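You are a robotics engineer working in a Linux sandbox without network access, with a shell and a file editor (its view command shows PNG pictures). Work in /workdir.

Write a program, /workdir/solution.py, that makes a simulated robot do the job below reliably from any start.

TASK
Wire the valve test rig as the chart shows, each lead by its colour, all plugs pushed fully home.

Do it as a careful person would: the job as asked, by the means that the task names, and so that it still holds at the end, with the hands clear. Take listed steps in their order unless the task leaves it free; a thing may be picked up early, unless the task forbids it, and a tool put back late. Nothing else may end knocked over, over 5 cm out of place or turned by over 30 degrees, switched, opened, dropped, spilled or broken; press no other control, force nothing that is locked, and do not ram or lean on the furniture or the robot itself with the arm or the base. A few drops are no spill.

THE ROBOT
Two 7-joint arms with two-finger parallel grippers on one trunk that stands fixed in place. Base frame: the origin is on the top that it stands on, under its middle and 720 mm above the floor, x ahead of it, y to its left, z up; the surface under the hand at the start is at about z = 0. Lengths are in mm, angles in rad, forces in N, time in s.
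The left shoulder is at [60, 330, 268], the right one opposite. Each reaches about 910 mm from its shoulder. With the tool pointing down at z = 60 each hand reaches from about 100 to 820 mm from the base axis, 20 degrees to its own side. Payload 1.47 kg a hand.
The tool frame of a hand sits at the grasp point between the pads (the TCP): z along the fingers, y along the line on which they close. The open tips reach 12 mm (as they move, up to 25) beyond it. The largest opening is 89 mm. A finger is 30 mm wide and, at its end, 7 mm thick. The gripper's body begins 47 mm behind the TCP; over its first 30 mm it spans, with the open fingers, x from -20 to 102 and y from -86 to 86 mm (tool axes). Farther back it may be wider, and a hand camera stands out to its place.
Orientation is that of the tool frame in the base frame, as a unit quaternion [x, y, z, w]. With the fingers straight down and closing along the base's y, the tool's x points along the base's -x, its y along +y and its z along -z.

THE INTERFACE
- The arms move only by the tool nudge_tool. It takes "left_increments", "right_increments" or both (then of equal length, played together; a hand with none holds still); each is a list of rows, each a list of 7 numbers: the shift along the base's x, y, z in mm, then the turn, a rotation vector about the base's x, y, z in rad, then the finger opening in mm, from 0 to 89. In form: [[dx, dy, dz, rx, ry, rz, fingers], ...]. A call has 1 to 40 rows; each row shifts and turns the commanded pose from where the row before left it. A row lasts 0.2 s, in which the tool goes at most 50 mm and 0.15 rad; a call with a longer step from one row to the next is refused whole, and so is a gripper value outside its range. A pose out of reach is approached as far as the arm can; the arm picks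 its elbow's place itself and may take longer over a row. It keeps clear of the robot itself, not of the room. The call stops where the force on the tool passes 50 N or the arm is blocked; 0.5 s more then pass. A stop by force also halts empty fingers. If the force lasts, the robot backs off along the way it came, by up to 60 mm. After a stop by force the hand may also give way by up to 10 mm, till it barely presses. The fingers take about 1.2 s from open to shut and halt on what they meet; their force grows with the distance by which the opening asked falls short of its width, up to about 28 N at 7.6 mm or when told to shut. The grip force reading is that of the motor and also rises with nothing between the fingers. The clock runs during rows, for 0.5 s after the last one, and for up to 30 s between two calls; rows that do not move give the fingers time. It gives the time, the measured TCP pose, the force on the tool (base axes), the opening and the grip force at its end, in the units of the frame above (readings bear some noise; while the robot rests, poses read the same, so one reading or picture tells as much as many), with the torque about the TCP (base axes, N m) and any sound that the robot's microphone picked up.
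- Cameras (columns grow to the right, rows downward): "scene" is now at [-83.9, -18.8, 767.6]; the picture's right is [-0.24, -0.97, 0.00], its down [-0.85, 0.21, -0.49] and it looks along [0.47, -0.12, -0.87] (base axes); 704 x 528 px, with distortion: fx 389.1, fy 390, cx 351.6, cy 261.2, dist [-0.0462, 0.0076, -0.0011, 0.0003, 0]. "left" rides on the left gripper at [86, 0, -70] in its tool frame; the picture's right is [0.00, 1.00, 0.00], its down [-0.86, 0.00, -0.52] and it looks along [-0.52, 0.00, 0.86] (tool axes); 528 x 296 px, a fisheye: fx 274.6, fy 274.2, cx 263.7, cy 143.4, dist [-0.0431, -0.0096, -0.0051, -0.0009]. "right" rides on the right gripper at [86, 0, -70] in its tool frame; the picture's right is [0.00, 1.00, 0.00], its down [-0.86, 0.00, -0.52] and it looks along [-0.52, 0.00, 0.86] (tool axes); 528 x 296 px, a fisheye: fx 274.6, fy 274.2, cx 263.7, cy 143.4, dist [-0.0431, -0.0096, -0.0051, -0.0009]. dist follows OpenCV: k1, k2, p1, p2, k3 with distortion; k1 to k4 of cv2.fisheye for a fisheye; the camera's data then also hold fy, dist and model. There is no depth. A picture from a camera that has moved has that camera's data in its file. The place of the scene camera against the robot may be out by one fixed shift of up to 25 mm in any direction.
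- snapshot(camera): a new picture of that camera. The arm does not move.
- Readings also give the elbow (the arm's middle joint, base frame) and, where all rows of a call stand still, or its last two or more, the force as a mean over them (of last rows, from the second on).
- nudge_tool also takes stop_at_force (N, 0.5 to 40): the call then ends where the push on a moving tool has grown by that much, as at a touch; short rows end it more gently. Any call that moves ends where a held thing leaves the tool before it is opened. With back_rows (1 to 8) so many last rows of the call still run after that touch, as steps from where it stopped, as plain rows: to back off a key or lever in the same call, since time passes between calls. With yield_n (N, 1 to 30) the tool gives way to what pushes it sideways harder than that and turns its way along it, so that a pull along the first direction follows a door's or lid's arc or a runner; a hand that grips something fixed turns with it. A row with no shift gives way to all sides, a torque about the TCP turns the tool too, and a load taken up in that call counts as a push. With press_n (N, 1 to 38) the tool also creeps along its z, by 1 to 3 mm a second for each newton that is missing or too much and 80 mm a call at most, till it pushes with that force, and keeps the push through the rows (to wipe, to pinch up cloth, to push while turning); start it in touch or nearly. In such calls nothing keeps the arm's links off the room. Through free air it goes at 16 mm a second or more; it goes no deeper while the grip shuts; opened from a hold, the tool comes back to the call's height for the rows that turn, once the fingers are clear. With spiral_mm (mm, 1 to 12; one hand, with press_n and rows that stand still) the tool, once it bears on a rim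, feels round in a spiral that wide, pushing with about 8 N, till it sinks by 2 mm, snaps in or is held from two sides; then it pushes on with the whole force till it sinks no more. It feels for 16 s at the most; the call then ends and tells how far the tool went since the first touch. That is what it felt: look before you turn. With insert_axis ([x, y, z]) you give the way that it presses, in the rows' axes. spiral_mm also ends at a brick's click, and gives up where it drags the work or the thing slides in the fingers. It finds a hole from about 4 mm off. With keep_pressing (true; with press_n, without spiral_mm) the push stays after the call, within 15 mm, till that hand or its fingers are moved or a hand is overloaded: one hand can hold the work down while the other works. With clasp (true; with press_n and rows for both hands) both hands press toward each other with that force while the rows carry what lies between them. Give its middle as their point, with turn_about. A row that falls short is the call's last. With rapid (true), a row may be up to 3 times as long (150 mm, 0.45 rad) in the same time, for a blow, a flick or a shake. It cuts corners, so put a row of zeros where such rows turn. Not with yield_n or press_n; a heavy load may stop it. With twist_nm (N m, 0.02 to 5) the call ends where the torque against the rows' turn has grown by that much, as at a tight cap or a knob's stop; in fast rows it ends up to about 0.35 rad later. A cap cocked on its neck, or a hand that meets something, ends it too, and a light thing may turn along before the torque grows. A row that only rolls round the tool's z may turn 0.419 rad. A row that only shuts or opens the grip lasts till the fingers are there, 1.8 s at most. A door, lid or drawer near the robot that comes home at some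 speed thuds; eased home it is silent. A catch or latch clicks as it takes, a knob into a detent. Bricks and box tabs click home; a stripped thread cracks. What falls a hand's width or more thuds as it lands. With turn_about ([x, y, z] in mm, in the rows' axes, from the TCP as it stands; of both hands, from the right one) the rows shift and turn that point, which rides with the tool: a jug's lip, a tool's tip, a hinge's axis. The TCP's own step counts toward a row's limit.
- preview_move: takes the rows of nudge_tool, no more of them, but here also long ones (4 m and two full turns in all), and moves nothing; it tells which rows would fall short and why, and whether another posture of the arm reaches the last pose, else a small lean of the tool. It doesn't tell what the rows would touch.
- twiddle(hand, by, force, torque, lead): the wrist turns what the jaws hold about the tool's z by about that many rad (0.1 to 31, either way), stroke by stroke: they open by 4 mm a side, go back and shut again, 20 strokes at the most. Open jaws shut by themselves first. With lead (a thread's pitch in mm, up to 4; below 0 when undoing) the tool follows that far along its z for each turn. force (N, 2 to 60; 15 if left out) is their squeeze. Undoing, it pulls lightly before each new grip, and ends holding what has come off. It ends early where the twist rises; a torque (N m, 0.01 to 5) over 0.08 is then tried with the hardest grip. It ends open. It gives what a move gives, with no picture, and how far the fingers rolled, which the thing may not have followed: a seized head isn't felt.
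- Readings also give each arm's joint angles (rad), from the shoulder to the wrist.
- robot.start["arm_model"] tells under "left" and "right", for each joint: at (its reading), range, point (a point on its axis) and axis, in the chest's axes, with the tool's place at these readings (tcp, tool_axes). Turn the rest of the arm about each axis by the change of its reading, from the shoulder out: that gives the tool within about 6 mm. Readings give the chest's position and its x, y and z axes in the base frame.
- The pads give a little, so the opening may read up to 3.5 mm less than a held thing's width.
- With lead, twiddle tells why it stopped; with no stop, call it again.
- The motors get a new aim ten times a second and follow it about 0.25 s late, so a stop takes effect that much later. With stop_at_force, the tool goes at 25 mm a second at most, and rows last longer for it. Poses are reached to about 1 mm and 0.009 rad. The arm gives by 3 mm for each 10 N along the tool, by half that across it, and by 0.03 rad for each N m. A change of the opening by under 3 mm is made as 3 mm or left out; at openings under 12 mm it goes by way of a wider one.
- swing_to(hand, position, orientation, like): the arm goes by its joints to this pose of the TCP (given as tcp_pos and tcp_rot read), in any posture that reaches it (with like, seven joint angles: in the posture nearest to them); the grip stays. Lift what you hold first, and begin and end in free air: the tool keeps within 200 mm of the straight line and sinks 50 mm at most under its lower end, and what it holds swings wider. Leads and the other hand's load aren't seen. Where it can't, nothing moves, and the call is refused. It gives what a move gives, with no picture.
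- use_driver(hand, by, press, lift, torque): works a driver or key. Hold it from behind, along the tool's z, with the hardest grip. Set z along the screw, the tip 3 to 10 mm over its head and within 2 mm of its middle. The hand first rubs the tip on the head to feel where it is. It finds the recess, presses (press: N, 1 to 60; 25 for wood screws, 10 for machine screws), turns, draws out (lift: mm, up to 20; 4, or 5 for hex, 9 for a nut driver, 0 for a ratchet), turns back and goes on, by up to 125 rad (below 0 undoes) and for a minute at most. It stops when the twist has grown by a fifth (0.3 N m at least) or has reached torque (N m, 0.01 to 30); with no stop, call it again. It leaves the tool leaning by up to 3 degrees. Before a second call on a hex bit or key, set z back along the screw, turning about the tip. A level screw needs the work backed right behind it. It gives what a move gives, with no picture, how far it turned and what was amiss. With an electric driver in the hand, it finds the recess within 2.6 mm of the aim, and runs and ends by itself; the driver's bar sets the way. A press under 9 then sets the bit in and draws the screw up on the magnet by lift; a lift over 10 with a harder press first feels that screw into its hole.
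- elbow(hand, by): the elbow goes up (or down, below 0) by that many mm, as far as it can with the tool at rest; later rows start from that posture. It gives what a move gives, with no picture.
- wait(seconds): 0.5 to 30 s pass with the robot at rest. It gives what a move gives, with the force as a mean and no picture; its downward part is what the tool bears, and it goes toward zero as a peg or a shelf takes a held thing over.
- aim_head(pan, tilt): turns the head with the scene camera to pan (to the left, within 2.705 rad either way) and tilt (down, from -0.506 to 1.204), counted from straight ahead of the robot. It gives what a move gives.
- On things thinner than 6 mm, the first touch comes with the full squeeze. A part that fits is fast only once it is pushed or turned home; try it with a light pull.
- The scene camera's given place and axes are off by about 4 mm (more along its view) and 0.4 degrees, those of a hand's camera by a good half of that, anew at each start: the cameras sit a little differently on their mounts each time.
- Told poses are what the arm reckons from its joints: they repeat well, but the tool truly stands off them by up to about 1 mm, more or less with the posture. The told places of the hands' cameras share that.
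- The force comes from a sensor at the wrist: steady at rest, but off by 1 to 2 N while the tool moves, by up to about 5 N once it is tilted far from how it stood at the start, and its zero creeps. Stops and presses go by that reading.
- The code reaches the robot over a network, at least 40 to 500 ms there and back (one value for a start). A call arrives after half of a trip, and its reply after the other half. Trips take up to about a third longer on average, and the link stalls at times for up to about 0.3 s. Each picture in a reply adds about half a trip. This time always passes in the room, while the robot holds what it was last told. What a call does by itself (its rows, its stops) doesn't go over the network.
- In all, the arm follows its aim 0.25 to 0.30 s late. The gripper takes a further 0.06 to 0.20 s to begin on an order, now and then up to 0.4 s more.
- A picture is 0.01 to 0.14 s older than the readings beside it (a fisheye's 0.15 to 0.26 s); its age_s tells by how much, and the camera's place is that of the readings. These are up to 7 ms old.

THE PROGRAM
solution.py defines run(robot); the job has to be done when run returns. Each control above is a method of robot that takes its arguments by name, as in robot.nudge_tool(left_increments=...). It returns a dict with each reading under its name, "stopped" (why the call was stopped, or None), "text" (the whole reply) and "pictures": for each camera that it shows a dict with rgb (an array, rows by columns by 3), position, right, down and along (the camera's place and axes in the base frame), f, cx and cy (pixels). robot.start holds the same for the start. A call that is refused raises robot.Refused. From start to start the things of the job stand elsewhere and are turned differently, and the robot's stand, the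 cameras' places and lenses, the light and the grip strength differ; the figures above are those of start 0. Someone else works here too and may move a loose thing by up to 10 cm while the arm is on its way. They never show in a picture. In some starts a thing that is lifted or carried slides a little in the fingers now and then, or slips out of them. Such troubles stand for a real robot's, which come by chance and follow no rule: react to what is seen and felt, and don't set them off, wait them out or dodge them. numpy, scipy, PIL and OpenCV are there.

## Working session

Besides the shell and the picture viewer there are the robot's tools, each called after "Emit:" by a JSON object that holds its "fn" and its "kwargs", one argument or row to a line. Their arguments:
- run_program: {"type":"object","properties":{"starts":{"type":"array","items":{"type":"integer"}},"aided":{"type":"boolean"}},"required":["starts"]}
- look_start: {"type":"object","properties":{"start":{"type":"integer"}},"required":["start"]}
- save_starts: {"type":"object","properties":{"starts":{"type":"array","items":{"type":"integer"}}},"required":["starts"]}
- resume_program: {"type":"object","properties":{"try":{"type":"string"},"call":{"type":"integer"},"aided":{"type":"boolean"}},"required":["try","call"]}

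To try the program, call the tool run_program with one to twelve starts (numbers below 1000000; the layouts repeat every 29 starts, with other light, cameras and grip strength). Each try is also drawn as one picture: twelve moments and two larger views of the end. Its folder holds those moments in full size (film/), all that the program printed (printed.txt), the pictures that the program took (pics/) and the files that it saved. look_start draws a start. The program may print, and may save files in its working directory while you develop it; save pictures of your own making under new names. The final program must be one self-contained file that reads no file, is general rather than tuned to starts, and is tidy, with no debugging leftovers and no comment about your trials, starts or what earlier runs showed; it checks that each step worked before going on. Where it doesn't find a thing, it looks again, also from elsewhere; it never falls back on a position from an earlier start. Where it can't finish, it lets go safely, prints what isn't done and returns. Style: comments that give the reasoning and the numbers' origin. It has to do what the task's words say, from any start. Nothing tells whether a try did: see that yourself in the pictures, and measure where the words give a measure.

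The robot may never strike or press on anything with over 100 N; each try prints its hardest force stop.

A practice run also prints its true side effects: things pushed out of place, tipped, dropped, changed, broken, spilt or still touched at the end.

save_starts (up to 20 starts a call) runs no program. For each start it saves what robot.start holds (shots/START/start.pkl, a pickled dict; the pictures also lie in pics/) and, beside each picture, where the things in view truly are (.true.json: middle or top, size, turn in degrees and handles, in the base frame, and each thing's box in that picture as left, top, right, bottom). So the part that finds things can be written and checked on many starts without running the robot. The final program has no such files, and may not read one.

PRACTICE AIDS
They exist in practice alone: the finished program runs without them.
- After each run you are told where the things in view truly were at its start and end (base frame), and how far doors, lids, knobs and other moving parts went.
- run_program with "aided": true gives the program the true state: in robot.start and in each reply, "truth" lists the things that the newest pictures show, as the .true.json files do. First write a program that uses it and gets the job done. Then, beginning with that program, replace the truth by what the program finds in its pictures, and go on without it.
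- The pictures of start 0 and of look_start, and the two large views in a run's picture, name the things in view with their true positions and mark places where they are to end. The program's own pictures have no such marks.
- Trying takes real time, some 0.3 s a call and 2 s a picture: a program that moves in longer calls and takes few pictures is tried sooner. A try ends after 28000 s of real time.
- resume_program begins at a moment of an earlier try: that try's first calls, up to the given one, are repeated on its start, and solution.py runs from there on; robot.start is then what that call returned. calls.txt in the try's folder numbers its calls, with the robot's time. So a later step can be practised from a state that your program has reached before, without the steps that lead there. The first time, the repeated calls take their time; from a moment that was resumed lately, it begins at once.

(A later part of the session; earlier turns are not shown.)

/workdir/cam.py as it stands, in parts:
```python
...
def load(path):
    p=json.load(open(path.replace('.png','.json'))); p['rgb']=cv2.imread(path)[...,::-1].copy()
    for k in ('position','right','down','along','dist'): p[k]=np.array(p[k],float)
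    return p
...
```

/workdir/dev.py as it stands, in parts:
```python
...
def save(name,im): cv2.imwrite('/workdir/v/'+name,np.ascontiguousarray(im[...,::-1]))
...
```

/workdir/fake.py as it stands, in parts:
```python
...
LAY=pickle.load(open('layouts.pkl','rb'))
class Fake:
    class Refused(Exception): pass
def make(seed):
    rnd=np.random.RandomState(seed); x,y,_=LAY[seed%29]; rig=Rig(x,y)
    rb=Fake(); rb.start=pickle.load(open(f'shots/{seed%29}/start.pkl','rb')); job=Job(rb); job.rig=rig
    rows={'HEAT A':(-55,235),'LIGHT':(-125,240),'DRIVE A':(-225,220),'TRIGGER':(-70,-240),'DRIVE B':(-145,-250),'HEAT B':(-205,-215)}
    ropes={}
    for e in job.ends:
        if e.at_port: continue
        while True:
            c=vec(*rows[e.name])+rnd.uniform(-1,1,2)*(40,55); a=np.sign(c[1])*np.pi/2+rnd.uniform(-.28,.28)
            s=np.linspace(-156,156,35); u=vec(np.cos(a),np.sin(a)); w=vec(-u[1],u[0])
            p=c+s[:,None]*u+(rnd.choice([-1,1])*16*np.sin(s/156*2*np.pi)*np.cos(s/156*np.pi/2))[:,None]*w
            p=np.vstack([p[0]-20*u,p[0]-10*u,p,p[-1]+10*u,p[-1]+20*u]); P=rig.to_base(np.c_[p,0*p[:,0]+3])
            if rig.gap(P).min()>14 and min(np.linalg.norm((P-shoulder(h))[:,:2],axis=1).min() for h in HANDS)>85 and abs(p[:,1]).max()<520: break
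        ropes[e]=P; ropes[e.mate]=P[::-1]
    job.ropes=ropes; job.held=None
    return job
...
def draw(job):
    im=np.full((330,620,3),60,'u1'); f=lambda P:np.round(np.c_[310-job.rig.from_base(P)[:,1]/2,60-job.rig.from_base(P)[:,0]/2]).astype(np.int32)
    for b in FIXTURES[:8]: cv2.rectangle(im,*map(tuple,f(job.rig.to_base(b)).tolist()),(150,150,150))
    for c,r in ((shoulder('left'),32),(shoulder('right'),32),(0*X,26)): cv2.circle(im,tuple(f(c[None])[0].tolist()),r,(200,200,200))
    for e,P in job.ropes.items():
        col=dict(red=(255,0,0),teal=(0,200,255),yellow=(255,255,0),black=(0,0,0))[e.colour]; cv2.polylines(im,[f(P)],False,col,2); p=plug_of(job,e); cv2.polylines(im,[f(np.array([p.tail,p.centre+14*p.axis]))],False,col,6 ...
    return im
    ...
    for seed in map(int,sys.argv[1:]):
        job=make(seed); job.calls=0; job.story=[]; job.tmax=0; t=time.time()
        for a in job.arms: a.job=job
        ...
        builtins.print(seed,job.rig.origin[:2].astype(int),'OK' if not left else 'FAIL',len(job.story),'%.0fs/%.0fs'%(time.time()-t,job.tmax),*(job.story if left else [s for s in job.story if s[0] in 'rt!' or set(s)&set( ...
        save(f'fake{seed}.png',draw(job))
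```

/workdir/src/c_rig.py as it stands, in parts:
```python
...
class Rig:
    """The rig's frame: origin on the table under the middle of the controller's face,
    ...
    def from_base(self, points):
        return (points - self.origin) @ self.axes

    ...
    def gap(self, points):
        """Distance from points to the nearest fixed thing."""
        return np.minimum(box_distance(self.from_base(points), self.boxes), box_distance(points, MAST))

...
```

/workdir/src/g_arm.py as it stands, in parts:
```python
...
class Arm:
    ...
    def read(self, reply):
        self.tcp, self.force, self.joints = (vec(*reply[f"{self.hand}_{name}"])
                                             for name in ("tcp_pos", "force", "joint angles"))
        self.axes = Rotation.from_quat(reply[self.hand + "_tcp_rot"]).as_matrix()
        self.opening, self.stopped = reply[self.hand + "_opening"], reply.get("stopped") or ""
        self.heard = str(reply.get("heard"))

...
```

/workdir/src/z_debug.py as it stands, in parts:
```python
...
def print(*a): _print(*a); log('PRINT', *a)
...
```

```bash
cd /workdir && cat > t24.py <<'EOF'
exec(open('dev.py').read())
LAY=pickle.load(open('layouts.pkl','rb')); out={}
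for s in range(29):
    x,y,_=LAY[s]; rig=Rig(x,y); T={}
    for f in glob.glob(f'shots/{s}/pics/*.true.json')+glob.glob(f'shots/{s+29}/pics/*.true.json'):
        d=json.load(open(f))
        for t in (d if isinstance(d,list) else d['things']):
            if 'lead' in t['name']:
                c=rig.from_base(np.array(t['centre']))[:2]; k=rig.from_base(np.array(t['corners']))[:,:2]
                k=k[np.linalg.norm(k[:,None]-k,axis=2).max(0).argmax()],k[np.linalg.norm(k[:,None]-k,axis=2).max(0).argmax()-0]
                K=rig.from_base(np.array(t['corners']))[:,:2]; D=np.linalg.norm(K[:,None]-K,axis=2); i,j=np.unravel_index(D.argmax(),D.shape)
                a,b=(K[i],K[j]) if D.max()>200 else (K[0],2*c-K[0])
                if abs(a[1])>abs(b[1]): a,b=b,a
                col=t['name'].split()[0]; name={('red',1):'HEAT A',('teal',1):'LIGHT',('black',1):'DRIVE A',('yellow',-1):'TRIGGER',('black',-1):'DRIVE B',('red',-1):'HEAT B'}[col,np.sign(c[1])]
                if name not in T or D.max()>200: T[name]=(a,b)
    out[s]=T; print(s,x,y,len(T),*['%.0f'%np.linalg.norm(a-b) for a,b in T.values()],end=' ; ')
pickle.dump(out,open('leads29.pkl','wb'))
EOF
python3 t24.py; python3 - <<'EOF'
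def sub(f,a,b):
    s=open(f).read(); assert s.count(a)==1,(f,a,s.count(a)); open(f,'w').write(s.replace(a,b))
sub('/workdir/fake.py',"            s=np.linspace(-156","""            if seed<29 and e.name in TRUE[seed]:
                p0,p1=TRUE[seed][e.name]; c=(p0+p1)/2; a=np.arctan2(*(p1-p0)[::-1])
            s=np.linspace(-156""")
sub('/workdir/fake.py',"            if rig.gap(P).min()>14","            if seed<29 and e.name in TRUE[seed] or rig.gap(P).min()>14")
sub('/workdir/fake.py',"class Fake:","TRUE=pickle.load(open('leads29.pkl','rb'))\nclass Fake:")
sub('/workdir/fake.py',"job.tmax=0; t=time.time()","job.tmax=0; t=time.time(); im0=draw(job)")
sub('/workdir/fake.py',"save(f'fake{seed}.png',draw(job))","save(f'fake{seed}.png',np.hstack([im0,draw(job)]))")
EOF
export OMP_NUM_THREADS=1; (timeout 570 python3 fake.py $(seq 0 2 28) > f1.txt 2>&1 &) ; timeout 570 python3 fake.py $(seq 1 2 28) > f2.txt 2>&1; sleep 20; cat f1.txt f2.txt | sort -n
```

```text
0 423 -138 6 313 313 313 313 312 313 ; 1 423 -38 6 313 313 313 313 314 313 ; 2 423 -138 6 313 313 314 313 313 313 ; 3 423 -138 6 313 313 313 313 313 313 ; 4 423 12 6 313 313 313 313 314 313 ; 5 423 -38 6 313 312 313 313 313 312 ; 6 423 -38 6 313 313 313 313 313 313 ; 7 373 -138 6 313 313 313 313 314 313 ; 8 423 -138 6 313 313 313 313 313 313 ; 9 373 112 6 313 313 313 312 313 313 ; 10 323 -188 6 313 313 313 313 314 318 ; 11 423 12 6 312 313 313 313 313 314 ; 12 423 -138 6 313 313 313 313 313 313 ; 13 423 -138 6 312 314 313 313 313 312 ; 14 423 -138 6 312 313 313 313 313 313 ; 15 423 -138 6 313 313 313 313 313 313 ; 16 373 -138 6 312 314 313 313 312 312 ; 17 423 -38 6 313 313 313 314 313 313 ; 18 423 -138 6 313 313 313 313 314 313 ; 19 373 -188 6 313 313 313 313 313 313 ; 20 423 -88 6 302 314 313 306 313 313 ; 21 423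 -38 6 313 313 313 313 313 313 ; 22 423 -38 6 313 313 313 313 311 313 ; 23 373 -188 6 313 313 313 313 312 313 ; 24 423 -88 6 313 313 305 311 313 313 ; 25 423 -138 6 313 313 313 312 312 313 ; 26 423 -38 6 313 313 312 313 313 313 ; 27 423 -38 6 312 313 307 313 312 313 ; 28 423 -138 6 313 313 313 313 310 314 ; 0 [ 423 -138] OK 14 11s/2s rR:HA(-59,86,-93) tL:VBH(-257,-165,-89)
1 [423 -38] OK 25 13s/1s rR:T(-53,-119,100) tL:DA(-340,-33,-107) tL:DA(-316,40,-124) rR:CT(-4,-428,-79) !no way to th !no way to th !no way to th !no way to th tR:CT(-26,-445,-79) R:CTw-38
2 [ 423 -138] FAIL 18 19s/3s rR:HA(-64,41,-93) R:HA rL:T(-42,-117,102) L:T L:DB R:L R:DA L:HB rL:VAH(-45,373,81) L:VAH tL:VBH(-198,-285,-85) !no way for t tL:VBH(-199,-268,-87) L:VBH R:VAD+15 R:VBD rR:CT(24,-423,-80) R:CT LIGHT POWER(-158,358,91)
3 [ 423 -138] FAIL 18 16s/3s rR:HA(-44,60,-85) R:HA rR:T(-59,-87,91) L:T L:DB R:L R:DA L:HB !hemmed tL:HB(-123,-31,82) L:HB L:VAH R:VBH L:VAD tL:VBD(-248,-185,-93) !no way for t L:VBD-15 R:CT LIGHT POWER(-178,365,96)
4 [423  12] OK 17 14s/2s !hemmed tL:DB(-114,-109,89) tL:DA(-312,8,-106) tL:VBH(-221,-300,-98)
5 [423 -38] OK 33 16s/1s rR:T(-59,-94,75) !hemmed tL:L(-160,-28,-91) !hemmed tL:DA(-169,114,-90) !hemmed tL:DA(-169,167,-75) !hemmed tL:VBH(-120,-328,-70) !no way for t !hemmed tL:VBH(-124,-315,-73) !no way for t tL:VBH(-124,-315,-73) !no way for t tR:VBH(-124,-315,-73)
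6 [423 -38] OK 21 14s/2s rL:HA(-64,43,-93) rR:T(-42,-89,98) tL:HB(-332,41,105) rL:VAH(-50,377,82) tR:VBH(-266,-203,-83) rR:CT(3,-419,-77) !no way to th tR:CT(-53,-423,-77) R:CT-15
7 [ 373 -138] OK 18 12s/2s rR:HA(-54,8,-92) !hemmed tL:HB(-160,68,84) rL:VAH(-45,316,87) tL:VBH(-194,-282,-93) R:VBD-27
8 [ 423 -138] OK 22 11s/2s !hemmed rR:T(-35,-57,88) tR:HB(-278,-66,108) tR:HB(-226,-221,108) R:HBw110 rL:HA(-67,150,-93) !hemmed rL:LP(-42,335,75) rR:CT(-45,-384,-97)
9 [373 112] FAIL 19 15s/2s rR:HA(-40,114,-96) R:HA rL:T(-28,-60,90) L:T L:DB R:L R:DA L:HB rL:VAH(-5,431,88) L:VAH R:VBH tR:VAD(-197,299,92) !no way for t tR:VAD(-196,282,94) R:VAD+15 tL:VBD(-109,-369,-77) tL:VBD(-132,-248,-73) L:VBD-15 L:LP CAMERA TRIGGER(-32,-377,-87)
10 [ 323 -188] FAIL 11 22s/4s rR:HA(-37,108,-90) R:HA R:L R:DA L:HB L:VAH L:VAD R:VBD+15w-79 L:LP R:CTw-86 R:DB-15LOOP TRIGGER(-156,-46,98) VALVE B HEAT(-175,-326,-106)
11 [423  12] OK 24 14s/2s rL:HA(-33,70,-88) rR:T(-55,-107,103) !hemmed !hemmed tL:HB(-87,41,69) tL:VBD(-230,-410,-105) !hemmed rR:CT(20,-428,-71) tL:VBH(-213,-296,-111)
12 [ 423 -138] OK 18 13s/2s rR:HA(-40,99,-95) !hemmed tR:DB(-105,-57,88) R:DBw95 tL:VBH(-252,-200,-108) tL:VAD(-292,185,98)
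13 [ 423 -138] OK 15 10s/1s rR:HA(-55,104,-95) rR:L(-36,18,-82) rL:VAH(-27,440,91)
14 [ 423 -138] OK 24 12s/2s !hemmed tL:HA(-141,-45,-99) tL:DB(-234,-68,104) !hemmed tL:HB(-165,75,91) !hemmed tL:VBH(-161,-284,-89) tR:VBD(-170,-322,-83) rL:LP(-39,387,86)
15 [ 423 -138] OK 23 13s/1s !hemmed tL:HA(-88,102,-91) rR:T(-62,-43,92) tL:VBH(-255,-275,-105) !unreachable tR:VBH(-218,-209,-151) !hemmed tL:VBH(-168,-182,-125) rR:CT(-49,-385,-92)
16 [ 373 -138] FAIL 20 13s/1s rR:HA(-30,51,-89) R:HA rR:T(-66,18,95) L:T L:DB !hemmed tR:DB(-106,-63,85) R:DB+27w90 R:L R:DA L:HB rR:VAH(-32,367,94) L:VAH !hemmed tL:VBH(-218,-296,-109) R:VBH L:VAD R:VBD-27 L:LP L:VAH CAMERA TRIGGER(-40,-291,-84)
17 [423 -38] OK 24 13s/2s rR:T(-41,-121,98) rL:VAH(-53,382,84) tL:VBH(-253,-255,-93) tL:VBH(-249,-200,-99) rR:CT(4,-426,-82) !no way to th !no way to th !no way to th tR:CT(-35,-439,-82) R:CTw-50
18 [ 423 -138] OK 18 14s/2s rR:HA(-62,114,-106) rL:VAH(27,425,79) tL:VBH(-201,-271,-71) tL:VBH(-209,-170,-114) rL:LP(-39,395,82) rR:CT(-42,-385,-82)
19 [ 373 -188] FAIL 24 20s/2s L:T L:DB !hemmed tR:DB(-106,-74,85) R:DB+15w79 R:L tR:DA(-292,-37,-102) R:DA L:HB !hemmed tL:HB(-170,41,85) L:HB rL:VAH(-33,317,90) L:VAH tL:VAD(-240,207,83) L:VAD !no way for t L:VAD R:VBD tL:VBH(-198,-286,-89) R:VBH rL:LP(-35,381,73) L:LP R:CT HEAT A(-32,47,-97)
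20 [423 -88] OK 16 12s/1s rL:HA(-39,86,-94) tL:VBD(-230,-341,-109) tL:VBD(-211,-296,-126) rR:CT(-50,-393,-84)
21 [423 -38] OK 30 18s/2s rR:HA(-35,2,-88) !hemmed tR:DB(-144,-84,89) !hemmed tR:DB(-148,-144,93) R:DB+15w103 !hemmed tL:L(-110,80,-102) tL:DA(-308,-11,-108) rL:VAH(-43,292,87) !hemmed tL:VBH(-235,-239,-90) rR:LP(-46,369,74) tL:CT(-166,-316,-98) !no way for t
22 [423 -38] OK 24 14s/2s rR:HA(-29,24,-86) !hemmed tL:HA(-85,24,-86) rL:L(-43,142,-89) !hemmed tL:HB(-229,-52,93) rR:VAH(-49,343,97) tL:VBH(-197,-305,-114) tL:VBD(-250,-219,-89) rL:LP(-43,379,93)
23 [ 373 -188] OK 14 11s/2s rL:T(-40,-74,89) tL:VBH(-169,-298,-95) L:VBH-15
24 [423 -88] OK 25 14s/1s rL:HA(-47,104,-88) rR:T(-48,24,91) !hemmed tL:VBH(-189,-304,-82) !hemmed tL:VBH(-191,-227,-109) tL:VBD(-209,-349,-100) tL:VBD(-199,-305,-113) rL:LP(-39,379,67) rL:CT(-38,-268,-84) !unreachable
25 [ 423 -138] OK 22 15s/2s rR:HA(-67,94,-92) !hemmed tL:DA(-198,112,-94) R:HBw105 !hemmed tR:HB(-102,-130,105) R:HBw46 !hemmed tR:VBH(-107,-314,-22)
26 [423 -38] OK 25 14s/1s !hemmed tL:DA(-286,-56,-97) tL:HB(-324,62,106) rL:VAH(-38,375,80) tL:VBH(-250,-195,-68) !hemmed tL:VBD(-249,-232,-95) !no way for t tL:VBH(-231,-71,-137) tL:VBD(-248,-217,-94) rR:CT(-59,-361,-78)
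27 [423 -38] OK 29 17s/2s !hemmed tL:DB(-112,-116,89) !hemmed tL:HB(-317,60,99) tL:HB(-310,11,104) tL:L(-90,125,-103) !hemmed tL:L(-75,208,-80) !hemmed tL:VBH(-274,-210,-76) rL:LP(-32,392,81) tL:CT(-161,-352,-90) tL:L(-102,251,-36) L:L-27w-70
28 [ 423 -138] FAIL 23 13s/1s rR:HA(-35,16,-83) R:HA rR:T(-54,-115,93) L:T L:DB !hemmed tR:DB(-142,-96,92) R:DB rR:L(-82,106,-103) R:L !hemmed R:DA !hemmed tR:DA(-243,-33,-80) R:DA L:HB L:VAH R:VBH L:VAD L:VBD-15 rL:LP(1,456,77) L:LP R:CT LIGHT(-63,185,-99)
```

```bash
cd /workdir && ls && cat mk.sh && wc -l src/*.py && cat src/a_base.py src/b_cam.py
```

```text
cam.py
dev.py
f1.txt
f2.txt
fake.py
ins.py
kin.py
layouts.pkl
leads29.pkl
m1.py
mk.sh
mont.py
pics
prof.py
rigs12.pkl
runs
shots
solution.py
src
src_v1
start0
t10.py
t11.py
t12.py
t13.py
t14.py
t14b.py
t15.py
t16.py
t17.py
t18.py
t19.py
t2.py
t20.py
t21.py
t22.py
t23.py
t24.py
t3.py
t4.py
t5.py
t6.py
t7.py
t8.py
t9.py
t_ba.py
t_cal.py
v
zoom.py
#!/bin/bash
cd /workdir; if [ "$1" = final ]; then cat src/[a-w]_*.py > solution.py; else cat src/[a-w]_*.py src/z_debug.py > solution.py; fi
python3 -c "import ast;ast.parse(open('solution.py').read())" && wc -l solution.py
  123 src/a_base.py
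  171 src/b_cam.py
  110 src/c_rig.py
  143 src/d_plug.py
  104 src/e_plan.py
  129 src/f_leads.py
   90 src/g_arm.py
  500 src/h_job.py
   30 src/x_collect.py
   71 src/x_exp1.py
   27 src/x_exp2.py
   37 src/x_exp3.py
    9 src/x_mast.py
   10 src/x_probe.py
   69 src/z_debug.py
 1623 total
from functools import cached_property, lru_cache
from itertools import permutations

import cv2
import numpy as np
from scipy import ndimage, optimize, sparse
from scipy.sparse import csgraph
from scipy.spatial.distance import cdist
from scipy.spatial.transform import Rotation

HANDS = ("left", "right")
SIDE = {"left": 1.0, "right": -1.0}
X, Y, Z = np.eye(3)


def vec(*values):
    return np.array(values, float)


def unit(v):
    return v / np.linalg.norm(v, axis=-1, keepdims=True)


def wrap(angle):
    return (angle + np.pi) % (2 * np.pi) - np.pi


def turn(axis, angle):
    """Rotation matrix about a unit axis; a stack of them for an array of angles."""
    return Rotation.from_rotvec(np.multiply.outer(angle, axis)).as_matrix()


def heading(yaw):
    return vec(np.cos(yaw), np.sin(yaw), 0.0)


def box_distance(points, boxes):
    """Distance to the nearest of several boxes, each given by its low and high corner."""
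    gaps = (points[..., k, None] - np.clip(points[..., k, None], *boxes[:, :, k].T) for k in range(3))
    return np.sqrt(sum(gap ** 2 for gap in gaps).min(-1))


def behind_boxes(points, eye, boxes):
    """Whether any box stands between the eye and each point."""
    share = (boxes - points[:, None, None]) / (eye - points + 1e-9)[:, None, None]
    return (np.maximum(share.min(2).max(2), 0) < np.minimum(share.max(2).min(2), 1)).any(1)


def segment_distance(points, a, b):
    along = np.clip(((points - a) * (b - a)).sum(-1) / (((b - a) ** 2).sum(-1) + 1e-9), 0, 1)
    return np.linalg.norm(points - a - along[..., None] * (b - a), axis=-1)


def tool_axes(yaw, tilt, roll=0.0):
    """Tool frame for a plug that points along yaw: the fingers close across it and lean
    forward by tilt, the camera is behind it, and roll leans the hand about the plug."""
    return turn(Z, yaw) @ turn(X, roll) @ turn(Y, -tilt) @ np.diag([-1.0, 1.0, -1.0])


# ---------------------------------------------------------------------------- kinematics

# Link offsets with all joints at zero, read off robot.start["arm_model"]. The joints turn
# about z, y, z, y, z, y, z; on the left arm the z joints count the other way.
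UPPER_ARM = vec(52.5, 0.0, 293.0)
FOREARM = vec(-77.5, 0.0, 342.5)
WRIST_TO_TCP = vec(-76.0, 0.0, 246.9)
JOINT_LOW = vec(-3.054, -2.024, -3.054, -0.052, -3.054, -1.658, -3.054)
JOINT_HIGH = vec(3.054, 2.059, 3.054, 3.159, 3.054, 3.106, 3.054)


def shoulder(hand):
    return vec(60.0, 330.0 * SIDE[hand], 268.0)


def forward(hand, joints):
    """Elbow, wrist, TCP and tool axes for rows of seven joint angles."""
    q = np.atleast_2d(joints) * np.where(np.arange(7) % 2, 1.0, -SIDE[hand])
    frame = turn(Z, q[:, 0]) @ turn(Y, q[:, 1]) @ turn(Z, q[:, 2])
    elbow = shoulder(hand) + frame @ UPPER_ARM
    frame = frame @ turn(Y, q[:, 3])
    wrist = elbow + frame @ FOREARM
    frame = frame @ turn(Z, q[:, 4]) @ turn(Y, q[:, 5])
    return elbow, wrist, wrist + frame @ WRIST_TO_TCP, frame @ turn(Z, q[:, 6] + np.pi)


def postures(hand, tcp, axes, step=0.05):
    """All postures that reach a pose, sampled over the last joint. That joint fixes the wrist
    point, the wrist's distance fixes the elbow's bend, and the arm then swivels about the
    shoulder-wrist line until the axes of joints 5 and 6 are square."""
    sign = -SIDE[hand]
    q7 = np.arange(-2.95, 2.951, step)
    frame6 = axes @ turn(Z, -np.pi - sign * q7)
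    line = tcp - frame6 @ WRIST_TO_TCP - shoulder(hand)
    a, b = np.linalg.norm(UPPER_ARM), np.linalg.norm(FOREARM)
    cos_bend = ((line ** 2).sum(1) - a * a - b * b) / (2 * a * b)
    q4 = (np.arccos(np.clip(cos_bend, -1, 1)) + np.arctan2(UPPER_ARM[0], UPPER_ARM[2])
          - np.arctan2(FOREARM[0], FOREARM[2]))
    bend = turn(Y, q4)
    along, local = unit(line), unit(UPPER_ARM + bend @ FOREARM)
    normal = np.cross(local, Y)
    axis5, axis6 = bend[:, :, 2], frame6[:, :, 1]
    lengthwise = (axis6 * along).sum(1)
    e1 = unit(axis6 - lengthwise[:, None] * along)
    cos_swivel = (-(axis5 * local).sum(1) * lengthwise
                  / ((axis5 * normal).sum(1) * (axis6 * e1).sum(1)))
    solvable = (abs(cos_bend) < 1) & (abs(cos_swivel) < 1)
    sin_swivel = np.sqrt(np.clip(1 - cos_swivel ** 2, 0, 1))
    found = []
    for way in (1, -1):
        n = cos_swivel[:, None] * e1 + way * sin_swivel[:, None] * np.cross(along, e1)
        frame3 = (np.stack([along, np.cross(n, along), n], 2)
                  @ np.stack([local, np.broadcast_to(Y, local.shape), normal], 1))
        rest = (frame3 @ bend).transpose(0, 2, 1) @ frame6
        for lean in (1, -1):
            q = np.stack([sign * np.arctan2(lean * frame3[:, 1, 2], lean * frame3[:, 0, 2]),
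                          lean * np.arccos(np.clip(frame3[:, 2, 2], -1, 1)),
                          sign * np.arctan2(lean * frame3[:, 2, 1], -lean * frame3[:, 2, 0]),
                          q4,
                          sign * np.arctan2(-rest[:, 0, 1], rest[:, 1, 1]),
                          np.arctan2(-rest[:, 2, 0], rest[:, 2, 2]),
                          q7], 1)
            found.append(q[solvable & ((q > JOINT_LOW + 0.04) & (q < JOINT_HIGH - 0.04)).all(1)])
    return np.concatenate(found)


# ------------------------------------------------------------------------------- pictures

def sample(image, pixels):
    """Bilinear values of an image at an array of (column, row) pairs."""
    flat = pixels.reshape(-1, 2).astype(np.float32)
    grid = np.resize(flat, (len(flat) // 1024 + 1, 1024, 2))      # remap limits both sides
    values = cv2.remap(image, grid, None, cv2.INTER_LINEAR, borderMode=cv2.BORDER_REPLICATE)
    return values.reshape((-1,) + image.shape[2:])[:len(flat)].reshape(
        pixels.shape[:-1] + image.shape[2:])


def ramp(value, none, full):
    return np.clip((value - none) / (full - none), 0, 1)


def grid(*ranges):
    """All combinations of the ranges' values, one to a row."""
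    return np.stack(np.meshgrid(*ranges, indexing="ij"), -1).reshape(-1, len(ranges)).astype(float)


def climb(score, start, steps, rounds=4):
    """Local maximum of a vectorised score, by ever finer grids of five values to an axis."""
    best, offsets = np.array(start, float), grid(*[np.arange(-2, 3)] * len(steps)) * steps
    for _ in range(rounds):
        values = score(best + offsets)
        best, offsets = best + offsets[values.argmax()], offsets / 2
    return best, values.max()


class View:
    """A picture with its camera. mount is a shift that corrects the camera's told place, in
    its own axes; hand is (TCP, tool axes, opening) if it rides on a gripper."""

    def __init__(self, picture, mount=(0, 0, 0), hand=None):
        self.picture, self.hand = picture, hand
        self.axes = np.array([picture["right"], picture["down"], picture["along"]], float).T
        self.position = picture["position"] + self.axes @ mount

    def project(self, points):
        x, y, z = np.moveaxis((points - self.position) @ self.axes, -1, 0)
        lens, k = self.picture, self.picture["dist"]
        r = np.maximum(np.hypot(x, y), 1e-9)
        angle = np.minimum(np.arctan2(r, z), 1.25)
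        if lens["model"] == "fisheye":
            t = angle * angle
            scale = angle * (1 + t * (k[0] + t * (k[1] + t * (k[2] + t * k[3])))) / r
        else:
            t = np.tan(angle) ** 2
            scale = np.sqrt(t) * (1 + t * (k[0] + t * k[1])) / r
        return np.stack([lens["cx"] + lens["f"] * x * scale,
                         lens["cy"] + lens["fy"] * y * scale], -1)

    def pixel_size(self, points):
        return np.linalg.norm(points - self.position, axis=-1) / self.picture["f"]

    @cached_property
    def clear(self):
        """1 where the picture shows the room: inside its edge and not behind the own fingers."""
        rows, columns = np.shape(self.picture["rgb"])[:2]
        mask = np.zeros((rows, columns), np.uint8)
        mask[1:-1, 1:-1] = 1
        if self.hand is not None:
            # The fisheye's image circle ends at 0.96 of its focal length.
            v, u = np.mgrid[:rows, :columns]
            mask[np.hypot(u - self.picture["cx"], v - self.picture["cy"])
                 > 0.94 * self.picture["f"]] = 0
            tcp, axes, opening = self.hand
            tip = finger_tip(opening)
            for side in (1, -1):
                # Fingertip, finger and knuckle: reach outward, and ends behind the tip.
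                for wide, near, far in ((8.5, -0.5, 20), (14.5, 13, 50), (33, 48, 62), (52, 60, 85)):
                    corners = grid((-15.5, 0, 15.5), (-0.3, wide), (tip - near, tip - far))
                    corners = (corners + Y * opening / 2) * (1, side, 1)
                    outline = np.round(self.project(tcp + corners @ axes.T)).astype(np.int32)
                    cv2.fillConvexPoly(mask, cv2.convexHull(outline), 0)
        return mask.astype(np.float32)

    @cached_property
    def paint(self):
        """How much each pixel has of each lead's colour, and of the bare mat. Colours are log
        ratios to the green mat, which cancels light and cast: red/green is +1.5 on red, -0.6 on
        teal and +0.33 on anything grey, blue/green is -1.3 on yellow. Each ramp passes one half
        where the lead covers half a pixel."""
        rgb = cv2.GaussianBlur(np.asarray(self.picture["rgb"], np.float32), (0, 0), 0.7) + 4
        r, g, b = np.moveaxis(rgb, -1, 0)
        green = (g > 1.18 * r) & (g > 1.08 * b) & (g > 30)
        if green.sum() < 200:
            green = g > 0
        u, v = (np.log(c / g) - np.median(np.log(c / g)[green]) for c in (r, b))
        mat = ramp(np.hypot(u, v), 0.16, 0.08)
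        # The mat's brightness nearby tells a black lead from a shadow.
        light = ((cv2.GaussianBlur(g * mat, (0, 0), 9) + 0.01 * np.median(g[green]))
                 / (cv2.GaussianBlur(mat, (0, 0), 9) + 0.01))
        bright, grey = g / light, np.minimum(ramp(u, 0.62, 0.42), ramp(v, -0.15, -0.03))
        maps = {"red": np.minimum(ramp(u, 0.42, 0.86), ramp(v, -0.6, -0.3)),
                "teal": np.minimum(ramp(u, -0.1, -0.38), ramp(v, -0.08, 0.04)),
                "yellow": ramp(bright * (1 - np.exp(v)), 0.2, 0.75) * ramp(u, 0.1, 0.3),
                "black": np.minimum.reduce([ramp(bright, 0.88, 0.52), ramp(u, 0.0, 0.13), grey]),
                "metal": np.minimum.reduce([ramp(bright, 0.6, 0.85), ramp(u, 0.05, 0.17), grey]),
                "mat": mat}
        # A cable seen from afar is too thin to reach its full colour; a black one is known by
        # being dark and away from the others.
        cyan = (b - r) / light
        cables = {"red cable": np.minimum(ramp(u, 0.42, 0.62), ramp(v, -0.3, -0.15)),
                  "teal cable": ramp(cyan - np.median(cyan[green]), 0.06, 0.16) * ramp(u, 0, -0.1),
                  "yellow cable": ramp(v, -0.2, -0.45) * ramp(u, 0.1, 0.25)}
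        coloured = ndimage.maximum_filter(np.maximum.reduce(list(cables.values())), 5)
        maps.update(cables, **{"black cable": ramp(bright, 0.88, 0.7) * ramp(coloured, 0.8, 0.4)})
        return {name: (shade * self.clear).astype(np.float32) for name, shade in maps.items()}

    def shade(self, colour, points):
        return sample(self.paint[colour], self.project(points))

    def shows(self, points):
        return sample(self.clear, self.project(points)) > 0.5


def finger_tip(opening):
    """How far the fingertips stand beyond the TCP: they swing on links 55 mm long."""
    return np.sqrt(55.0 ** 2 - (opening / 2 - 9.0) ** 2) - 30.0


def calibrate_mount(views):
    """The correction of a hand camera's place that fits the outline of its own open fingers.
    The brightest of several pictures gives the dark fingers a light ground all round."""
    tcp, axes, opening = views[-1].hand
    picture, half = views[-1].picture, opening / 2
    bright = np.max([np.asarray(view.picture["rgb"], np.float32)[..., 1] for view in views], 0)
    # Straight edges of a finger in the tool frame: from, to, outward, number of points.
    edges = (((15, half + 2, 10.8), (15, half + 5.5, 10.8), Z, 6),
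             ((15, half + 7.15, 10), (15, half + 7.15, -1), Y, 10),
             ((15, half + 8.1, -8), (15, half + 8.1, -21), Y, 10),
             ((11, half, 11.47), (-11, half, 11.47), Z, 14),
             ((-14.95, half, 6), (-14.95, half, -15), -X, 14))
    points, outward, along = np.moveaxis(np.array(
        [np.array([point, out, unit(np.subtract(b, a))]) * (1, side, 1) @ axes.T
         for side in (1, -1) for a, b, out, count in edges for point in np.linspace(a, b, count)]),
        1, 0)
    points = points + tcp
    told = View(picture)
    pixels = told.project(points)
    normal = unit(told.project(points + 0.1 * along) - pixels)[:, ::-1] * (1, -1)
    normal *= np.sign((normal * (told.project(points + 0.1 * outward) - pixels)).sum(1))[:, None]

    # Coarse: the shift in the picture and along the view with dark inside and light outside.
    shifts, logs, best = grid(np.arange(-20, 21), np.arange(-20, 21)), np.log(bright + 15), -np.inf
    for depth in np.arange(-9, 9.1, 1.5):
        at = View(picture, depth * Z).project(points) + shifts[:, None]
        inside = sample(logs, at - 2 * normal)
        fit = (np.minimum(sample(logs, at + 2 * normal) - inside, 0.7) - inside).mean(1)
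        if fit.max() > best:
            best, pixels = fit.max(), at[fit.argmax()]
            mount = np.r_[-0.4 * shifts[fit.argmax()], depth]     # 0.4 mm to a pixel

    # Fine: each edge to a fraction of a pixel, weighed against the told place's accuracy.
    across = np.arange(-4, 4.01, 0.25)
    for _ in range(3):
        profile = sample(bright, pixels[:, None] + across[:, None] * normal[:, None])
        dark, light = profile[:, :5].mean(1), profile[:, -5:].mean(1)
        share = np.clip((profile - dark[:, None]) / np.maximum(light - dark, 1)[:, None], -0.1, 1.1)
        edge = pixels + (4.125 - 0.25 * share.sum(1))[:, None] * normal

        def misfit(guess):
            off = ((View(picture, guess).project(points) - edge) * normal).sum(1)
            return np.r_[off * (light - dark > 25) / 0.5, guess / 3]

        mount = optimize.least_squares(misfit, mount, loss="soft_l1").x
        pixels = View(picture, mount).project(points)
    return mount
```

```bash
cd /workdir && cat src/c_rig.py src/d_plug.py
```

```text
# ------------------------------------------------------------------------------- the rig

# Sockets as (place along the rig from the controller's middle, to the left; lead colour).
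SOCKETS = {
    "LIGHT POWER": (315.0, "teal"), "VALVE A DRIVE": (227.5, "black"),
    "VALVE A HEAT": (182.5, "red"), "HEAT A": (112.5, "red"), "LIGHT": (67.5, "teal"),
    "DRIVE A": (22.5, "black"), "HEAT B": (-22.5, "red"), "DRIVE B": (-67.5, "black"),
    "TRIGGER": (-112.5, "yellow"), "VALVE B HEAT": (-182.5, "red"),
    "VALVE B DRIVE": (-227.5, "black"), "CAMERA TRIGGER": (-315.0, "yellow"),
}
# The chart: controller socket, and the unit's port that its lead goes to.
CHART = (("DRIVE A", "VALVE A DRIVE"), ("DRIVE B", "VALVE B DRIVE"), ("HEAT A", "VALVE A HEAT"),
         ("HEAT B", "VALVE B HEAT"), ("LIGHT", "LIGHT POWER"), ("TRIGGER", "CAMERA TRIGGER"))
SOCKET_HEIGHT, DISC_RADIUS = 40.0, 11.0

# Fixed things as boxes (low corner, high corner) in the rig's frame.
FIXTURES = np.array([
    [[-13, -385, 0], [110, 385, 6]],         # base plate
    [[0, 280, 0], [60, 350, 88]],            # light
    [[0, 158, 0], [60, 252, 122]],           # valve A
    [[22, 168, 0], [50, 240, 190]],          # its syringe and knob
    [[0, -137, 0], [100, 137, 103]],         # controller
    [[0, -252, 0], [60, -158, 122]],         # valve B
    [[22, -242, 0], [50, -170, 190]],        # its syringe and knob
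    [[0, -350, 0], [60, -280, 130]],         # camera
    [[110, -215, 0], [300, 215, 500]],       # chart
    [[290, -900, 0], [900, 900, 2000]],      # wall behind
    [[-900, -900, 0], [900, -595, 2000]],    # wall on the right
    [[-300, 640, 0], [300, 1200, 60]],       # work on the next bench
    [[-60, 740, 0], [300, 1200, 400]],       # its chart
], float)
# The scene camera's mast in the base frame: foot, bracket and post.
MAST = np.array([[[-55, -52, 0], [52, 52, 85]], [[-130, -30, 80], [76, 30, 120]],
                 [[-130, -25, 120], [5, 25, 900]]], float)


class Rig:
    """The rig's frame: origin on the table under the middle of the controller's face,
    x into the sockets."""

    def __init__(self, x, y, yaw=0.0):
        self.origin, self.yaw, self.axes = vec(x, y, 0.0), yaw, turn(Z, yaw)
        self.inward = self.axes[:, 0]
        self.boxes = FIXTURES       # the seated plugs join these

    def to_base(self, points):
        return self.origin + np.asarray(points, float) @ self.axes.T

    def from_base(self, points):
        return (points - self.origin) @ self.axes

    def socket(self, name):
        return self.to_base([0.0, SOCKETS[name][0], SOCKET_HEIGHT])

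    def gap(self, points):
        """Distance from points to the nearest fixed thing."""
        return np.minimum(box_distance(self.from_base(points), self.boxes), box_distance(points, MAST))

    def in_sight(self, view, points):
        """False where a fixed thing stands before a point."""
        return ~(behind_boxes(points, view.position, MAST[:2])
                 | behind_boxes(self.from_base(points), self.from_base(view.position), self.boxes))


def disc_contrast(view, places, edge):
    """For rows of (x, y, z, yaw) of the rig: the summed contrast of the eight coloured socket
    discs, between rings that run edge mm inside and outside their rims."""
    angle = np.arange(12) * np.pi / 6
    ring = np.multiply.outer([DISC_RADIUS - edge, DISC_RADIUS + edge],
                             [np.cos(angle), np.sin(angle)]).transpose(1, 0, 2)
    x, y, z, yaw = places.T[:, :, None, None]
    total = 0
    for offset, colour in SOCKETS.values():
        if colour != "black":
            along = offset + ring[0]
            points = np.stack([x - along * np.sin(yaw), y + along * np.cos(yaw),
                               z + SOCKET_HEIGHT + ring[1]], -1)
            shade = view.shade(colour, points).mean(-1)
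            total = total + shade[:, 0] - shade[:, 1]
    return total


def find_rig(views, near=None):
    """The rig that fits the socket discs in these views best, or None if few of them fit."""
    def fit(edge):
        return lambda places: sum(disc_contrast(view, np.insert(places, 2, 0, 1), edge)
                                  for view in views)

    if near is None:
        places = grid(np.arange(300, 520, 5), np.arange(-340, 260, 5), [0])
    else:
        places = grid(*[np.arange(-45, 46, 3)] * 2, [0]) + np.r_[near.origin[:2], near.yaw]
    best, score = climb(fit(4), places[fit(4)(places).argmax()], (2, 2, 0.015), 2)
    if score < 1.8:
        return None
    return Rig(*climb(fit(1.5), best, (1, 1, 0.006))[0])


def scene_mount(picture, rig):
    """The shift of the scene camera's place that puts the socket discs where the rig is."""
    view = View(picture)

    def fit(edge):
        return lambda places: disc_contrast(view, np.insert(places, 3, rig.yaw, 1), edge)

    places = rig.origin + grid(*[np.arange(-36, 37, 4)] * 3)
    seen = climb(fit(2.5), places[fit(4)(places).argmax()], (2, 2, 2), 3)[0]
    return (rig.origin - seen) @ view.axes


# ------------------------------------------------------------------------------ the plugs

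# A plug is a black cone, a round body and a pin; its place is the middle of the body.
CONE, BODY = 10.0, 28.0
RADIUS = {"red": 7.0, "teal": 7.0, "yellow": 7.0, "black": 8.0}
PIN = {"red": 10.0, "teal": 14.0, "yellow": 14.0, "black": 30.0}
CABLE_RADIUS = 3.0
OPEN, SHUT = 24.0, 0.0      # at OPEN the fingers fit between sockets 45 mm apart


class Piece:
    """A round part of a lead that the fingers can take, opened to its own opening."""

    def __init__(self, colour, centre, axis, fit=1.0):
        self.colour, self.centre, self.axis, self.fit = colour, centre, axis, fit
        self.yaw = np.arctan2(axis[1], axis[0])

    def covered(self, view, along, aside):
        """On how many points of a grid beside the piece a close view shows some lead."""
        points = self.centre * (1, 1, 0) + grid(along, aside, [CABLE_RADIUS]) @ turn(Z, self.yaw).T
        return (np.max([view.shade(colour, points) for colour in RADIUS], 0) > 0.6).sum()


class Plug(Piece):
    opening = OPEN

    @property
    def radius(self):
        return RADIUS[self.colour]

    @property
    def tail(self):
        """Where the cable begins."""
        return self.centre - (BODY / 2 + CONE) * self.axis

    def find_again(self, view, reach):
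        """The same plug in a close view, or None."""
        shifts = np.arange(-reach, reach + 1, 3)
        near = [seen for seen in find_plugs(view, self.colour, self.centre + grid(shifts, shifts, [0]))
                if seen.axis @ self.axis > 0.8]
        return max(near, default=None,
                   key=lambda seen: seen.fit - np.linalg.norm(seen.centre - self.centre) / 100)

    def hemmed_in(self, view):
        """Whether a lead lies where a finger comes down, or across the pin."""
        finger, pin = np.arange(self.radius + 3.5, 18, 2), np.arange(4, BODY / 2 + PIN[self.colour], 2)
        return (self.covered(view, np.arange(-19, 4, 2), np.r_[-finger, finger]) > 4
                or all(self.covered(view, pin, side * finger[:2]) > 1 for side in (1, -1)))


class Stretch(Piece):
    """As much of a cable as the fingers are wide."""
    radius, opening = CABLE_RADIUS, 17.0

    def find_again(self, view, reach):
        """The same cable in a close view, or None: its colour in a line, and none beside it."""
        def placed(aside, twist):
            across = np.cross(Z, self.axis)
            return self.centre + np.multiply.outer(aside, across), turn(Z, twist) @ self.axis

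        def fit(places):
            centre, axis = placed(*places.T)
            line = centre[:, None] + np.arange(-18, 11, 4)[:, None] * axis[:, None]
            shade = [view.shade(self.colour, line + aside * np.cross(Z, axis)[:, None]).mean(1)
                     for aside in (-4.5, -1.8, 1.8, 4.5)]
            return np.dot([-0.4, 0.5, 0.5, -0.4], shade) - abs(places[:, 0]) / 150

        places = grid(np.arange(-reach, reach + 1), np.arange(-0.5, 0.51, 0.1))
        best, score = climb(fit, places[fit(places).argmax()], (0.4, 0.04), 2)
        return Stretch(self.colour, *placed(*best)) if score > 0.4 else None

    def hemmed_in(self, view):
        return self.covered(view, np.arange(-17, 8, 2), (-14, -12, -10, 10, 12, 14)) > 6


def plug_fit(view, colour, centre, axis, edge):
    """How well plugs with these rows of middles and axes fit a view: about 1 where the colour
    fills the body's outline to edge mm from its rim and ends there, with the cable behind."""
    r, half = RADIUS[colour], BODY / 2
    sight = unit(centre - view.position)
    across = np.cross(axis, sight)
    sine = np.maximum(np.linalg.norm(across, axis=-1, keepdims=True), 0.3)
    across, slant = across / sine, (axis * sight).sum(-1, keepdims=True) / sine

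    def shade(along, aside, paint=colour):
        """Mean of a paint over points along the axis, on a line that runs aside of it."""
        along = np.broadcast_to(along, (len(centre), np.shape(along)[-1]))
        return view.shade(paint, (centre + aside * across)[:, None]
                          + along[..., None] * axis[:, None]).mean(1)

    def bulge(aside):
        """Seen at a slant, the body's upper side lies this much farther along the axis."""
        return slant * np.sqrt(r * r - aside * aside)

    span, shoulder_line = np.linspace(-1, 1, 5) * (half - edge / sine), r - 1.3
    inside = np.array([shade(span + bulge(t), t) for t in (edge - r, 0, r - edge)])
    beside = np.mean([shade([-11, -4, 4, 11], t) for t in (-r - edge, r + edge)], 0)
    beyond = np.mean([shade(vec(-1, 1) * (half + abs(bulge(t)) + edge / sine), t)
                      for t in (-shoulder_line, shoulder_line)], 0)
    fit = (inside.mean(0) + inside.min(0)) / 2 - 0.8 * beside - 0.4 * beyond
    rear, front = (way * (half + np.maximum(way * bulge(0), 0)) for way in (-1, 1))
    cone = np.mean([shade(rear - vec(3, 6), t, "black") - shade(front + vec(3, 6), t, "black")
                    for t in (-2.5, 0, 2.5)], 0)
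    cable = shade(-vec(28, 32, 36), 0, colour + " cable")
    pin = half + PIN[colour] * vec(0.35, 0.6, 0.85)
    pin = shade(pin, 0, "metal") - shade(-pin, 0, "metal")
    return 0.7 * fit + 0.1 * (cone + cable + pin)


def find_plugs(view, colour, spots):
    """The plugs of a colour that lie on the table at any of these spots, 3 mm apart."""
    def fit(edge):
        def score(places):
            x, y, yaw = places.T
            return plug_fit(view, colour, np.c_[x, y, 0 * x + RADIUS[colour]],
                            np.c_[np.cos(yaw), np.sin(yaw), 0 * x], edge)
        return score

    spots = spots * (1, 1, 0) + RADIUS[colour] * Z
    spots = spots[view.shade(colour, spots) > 0.5]
    yaws = np.arange(24) * np.pi / 12
    places = np.c_[np.repeat(spots[:, :2], len(yaws), 0), np.tile(yaws, len(spots))]
    scores = fit(2.6)(places) if len(places) else np.zeros(0)
    found = []
    while len(scores) and scores.max() > 0.3:
        place = places[scores.argmax()]
        scores[np.linalg.norm(places[:, :2] - place[:2], axis=1) < 13] = 0
        edge = np.clip(1.3 * view.pixel_size(np.r_[place[:2], 0]), 1.0, 2.6)
        (x, y, yaw), score = climb(fit(edge), place, (1.2, 1.2, 0.1))
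        found.append(Plug(colour, vec(x, y, RADIUS[colour]), heading(yaw), score))
    # A plug has some mat round it, and two fits to the same patch of the picture are one plug.
    kept = []
    for plug in sorted(found, key=lambda plug: -plug.fit):
        sight = unit(plug.centre - view.position)
        ring = plug.centre + 24 * turn(Z, yaws) @ X
        if plug.fit > 0.42 and view.shade("mat", ring).mean() > 0.15 and not any(
                segment_distance(*[np.cross(point - other.centre, sight) for point in
                                   (plug.centre, other.tail, other.centre + 20 * other.axis)]) < 11
                for other in kept):
            kept.append(plug)
    return kept
```

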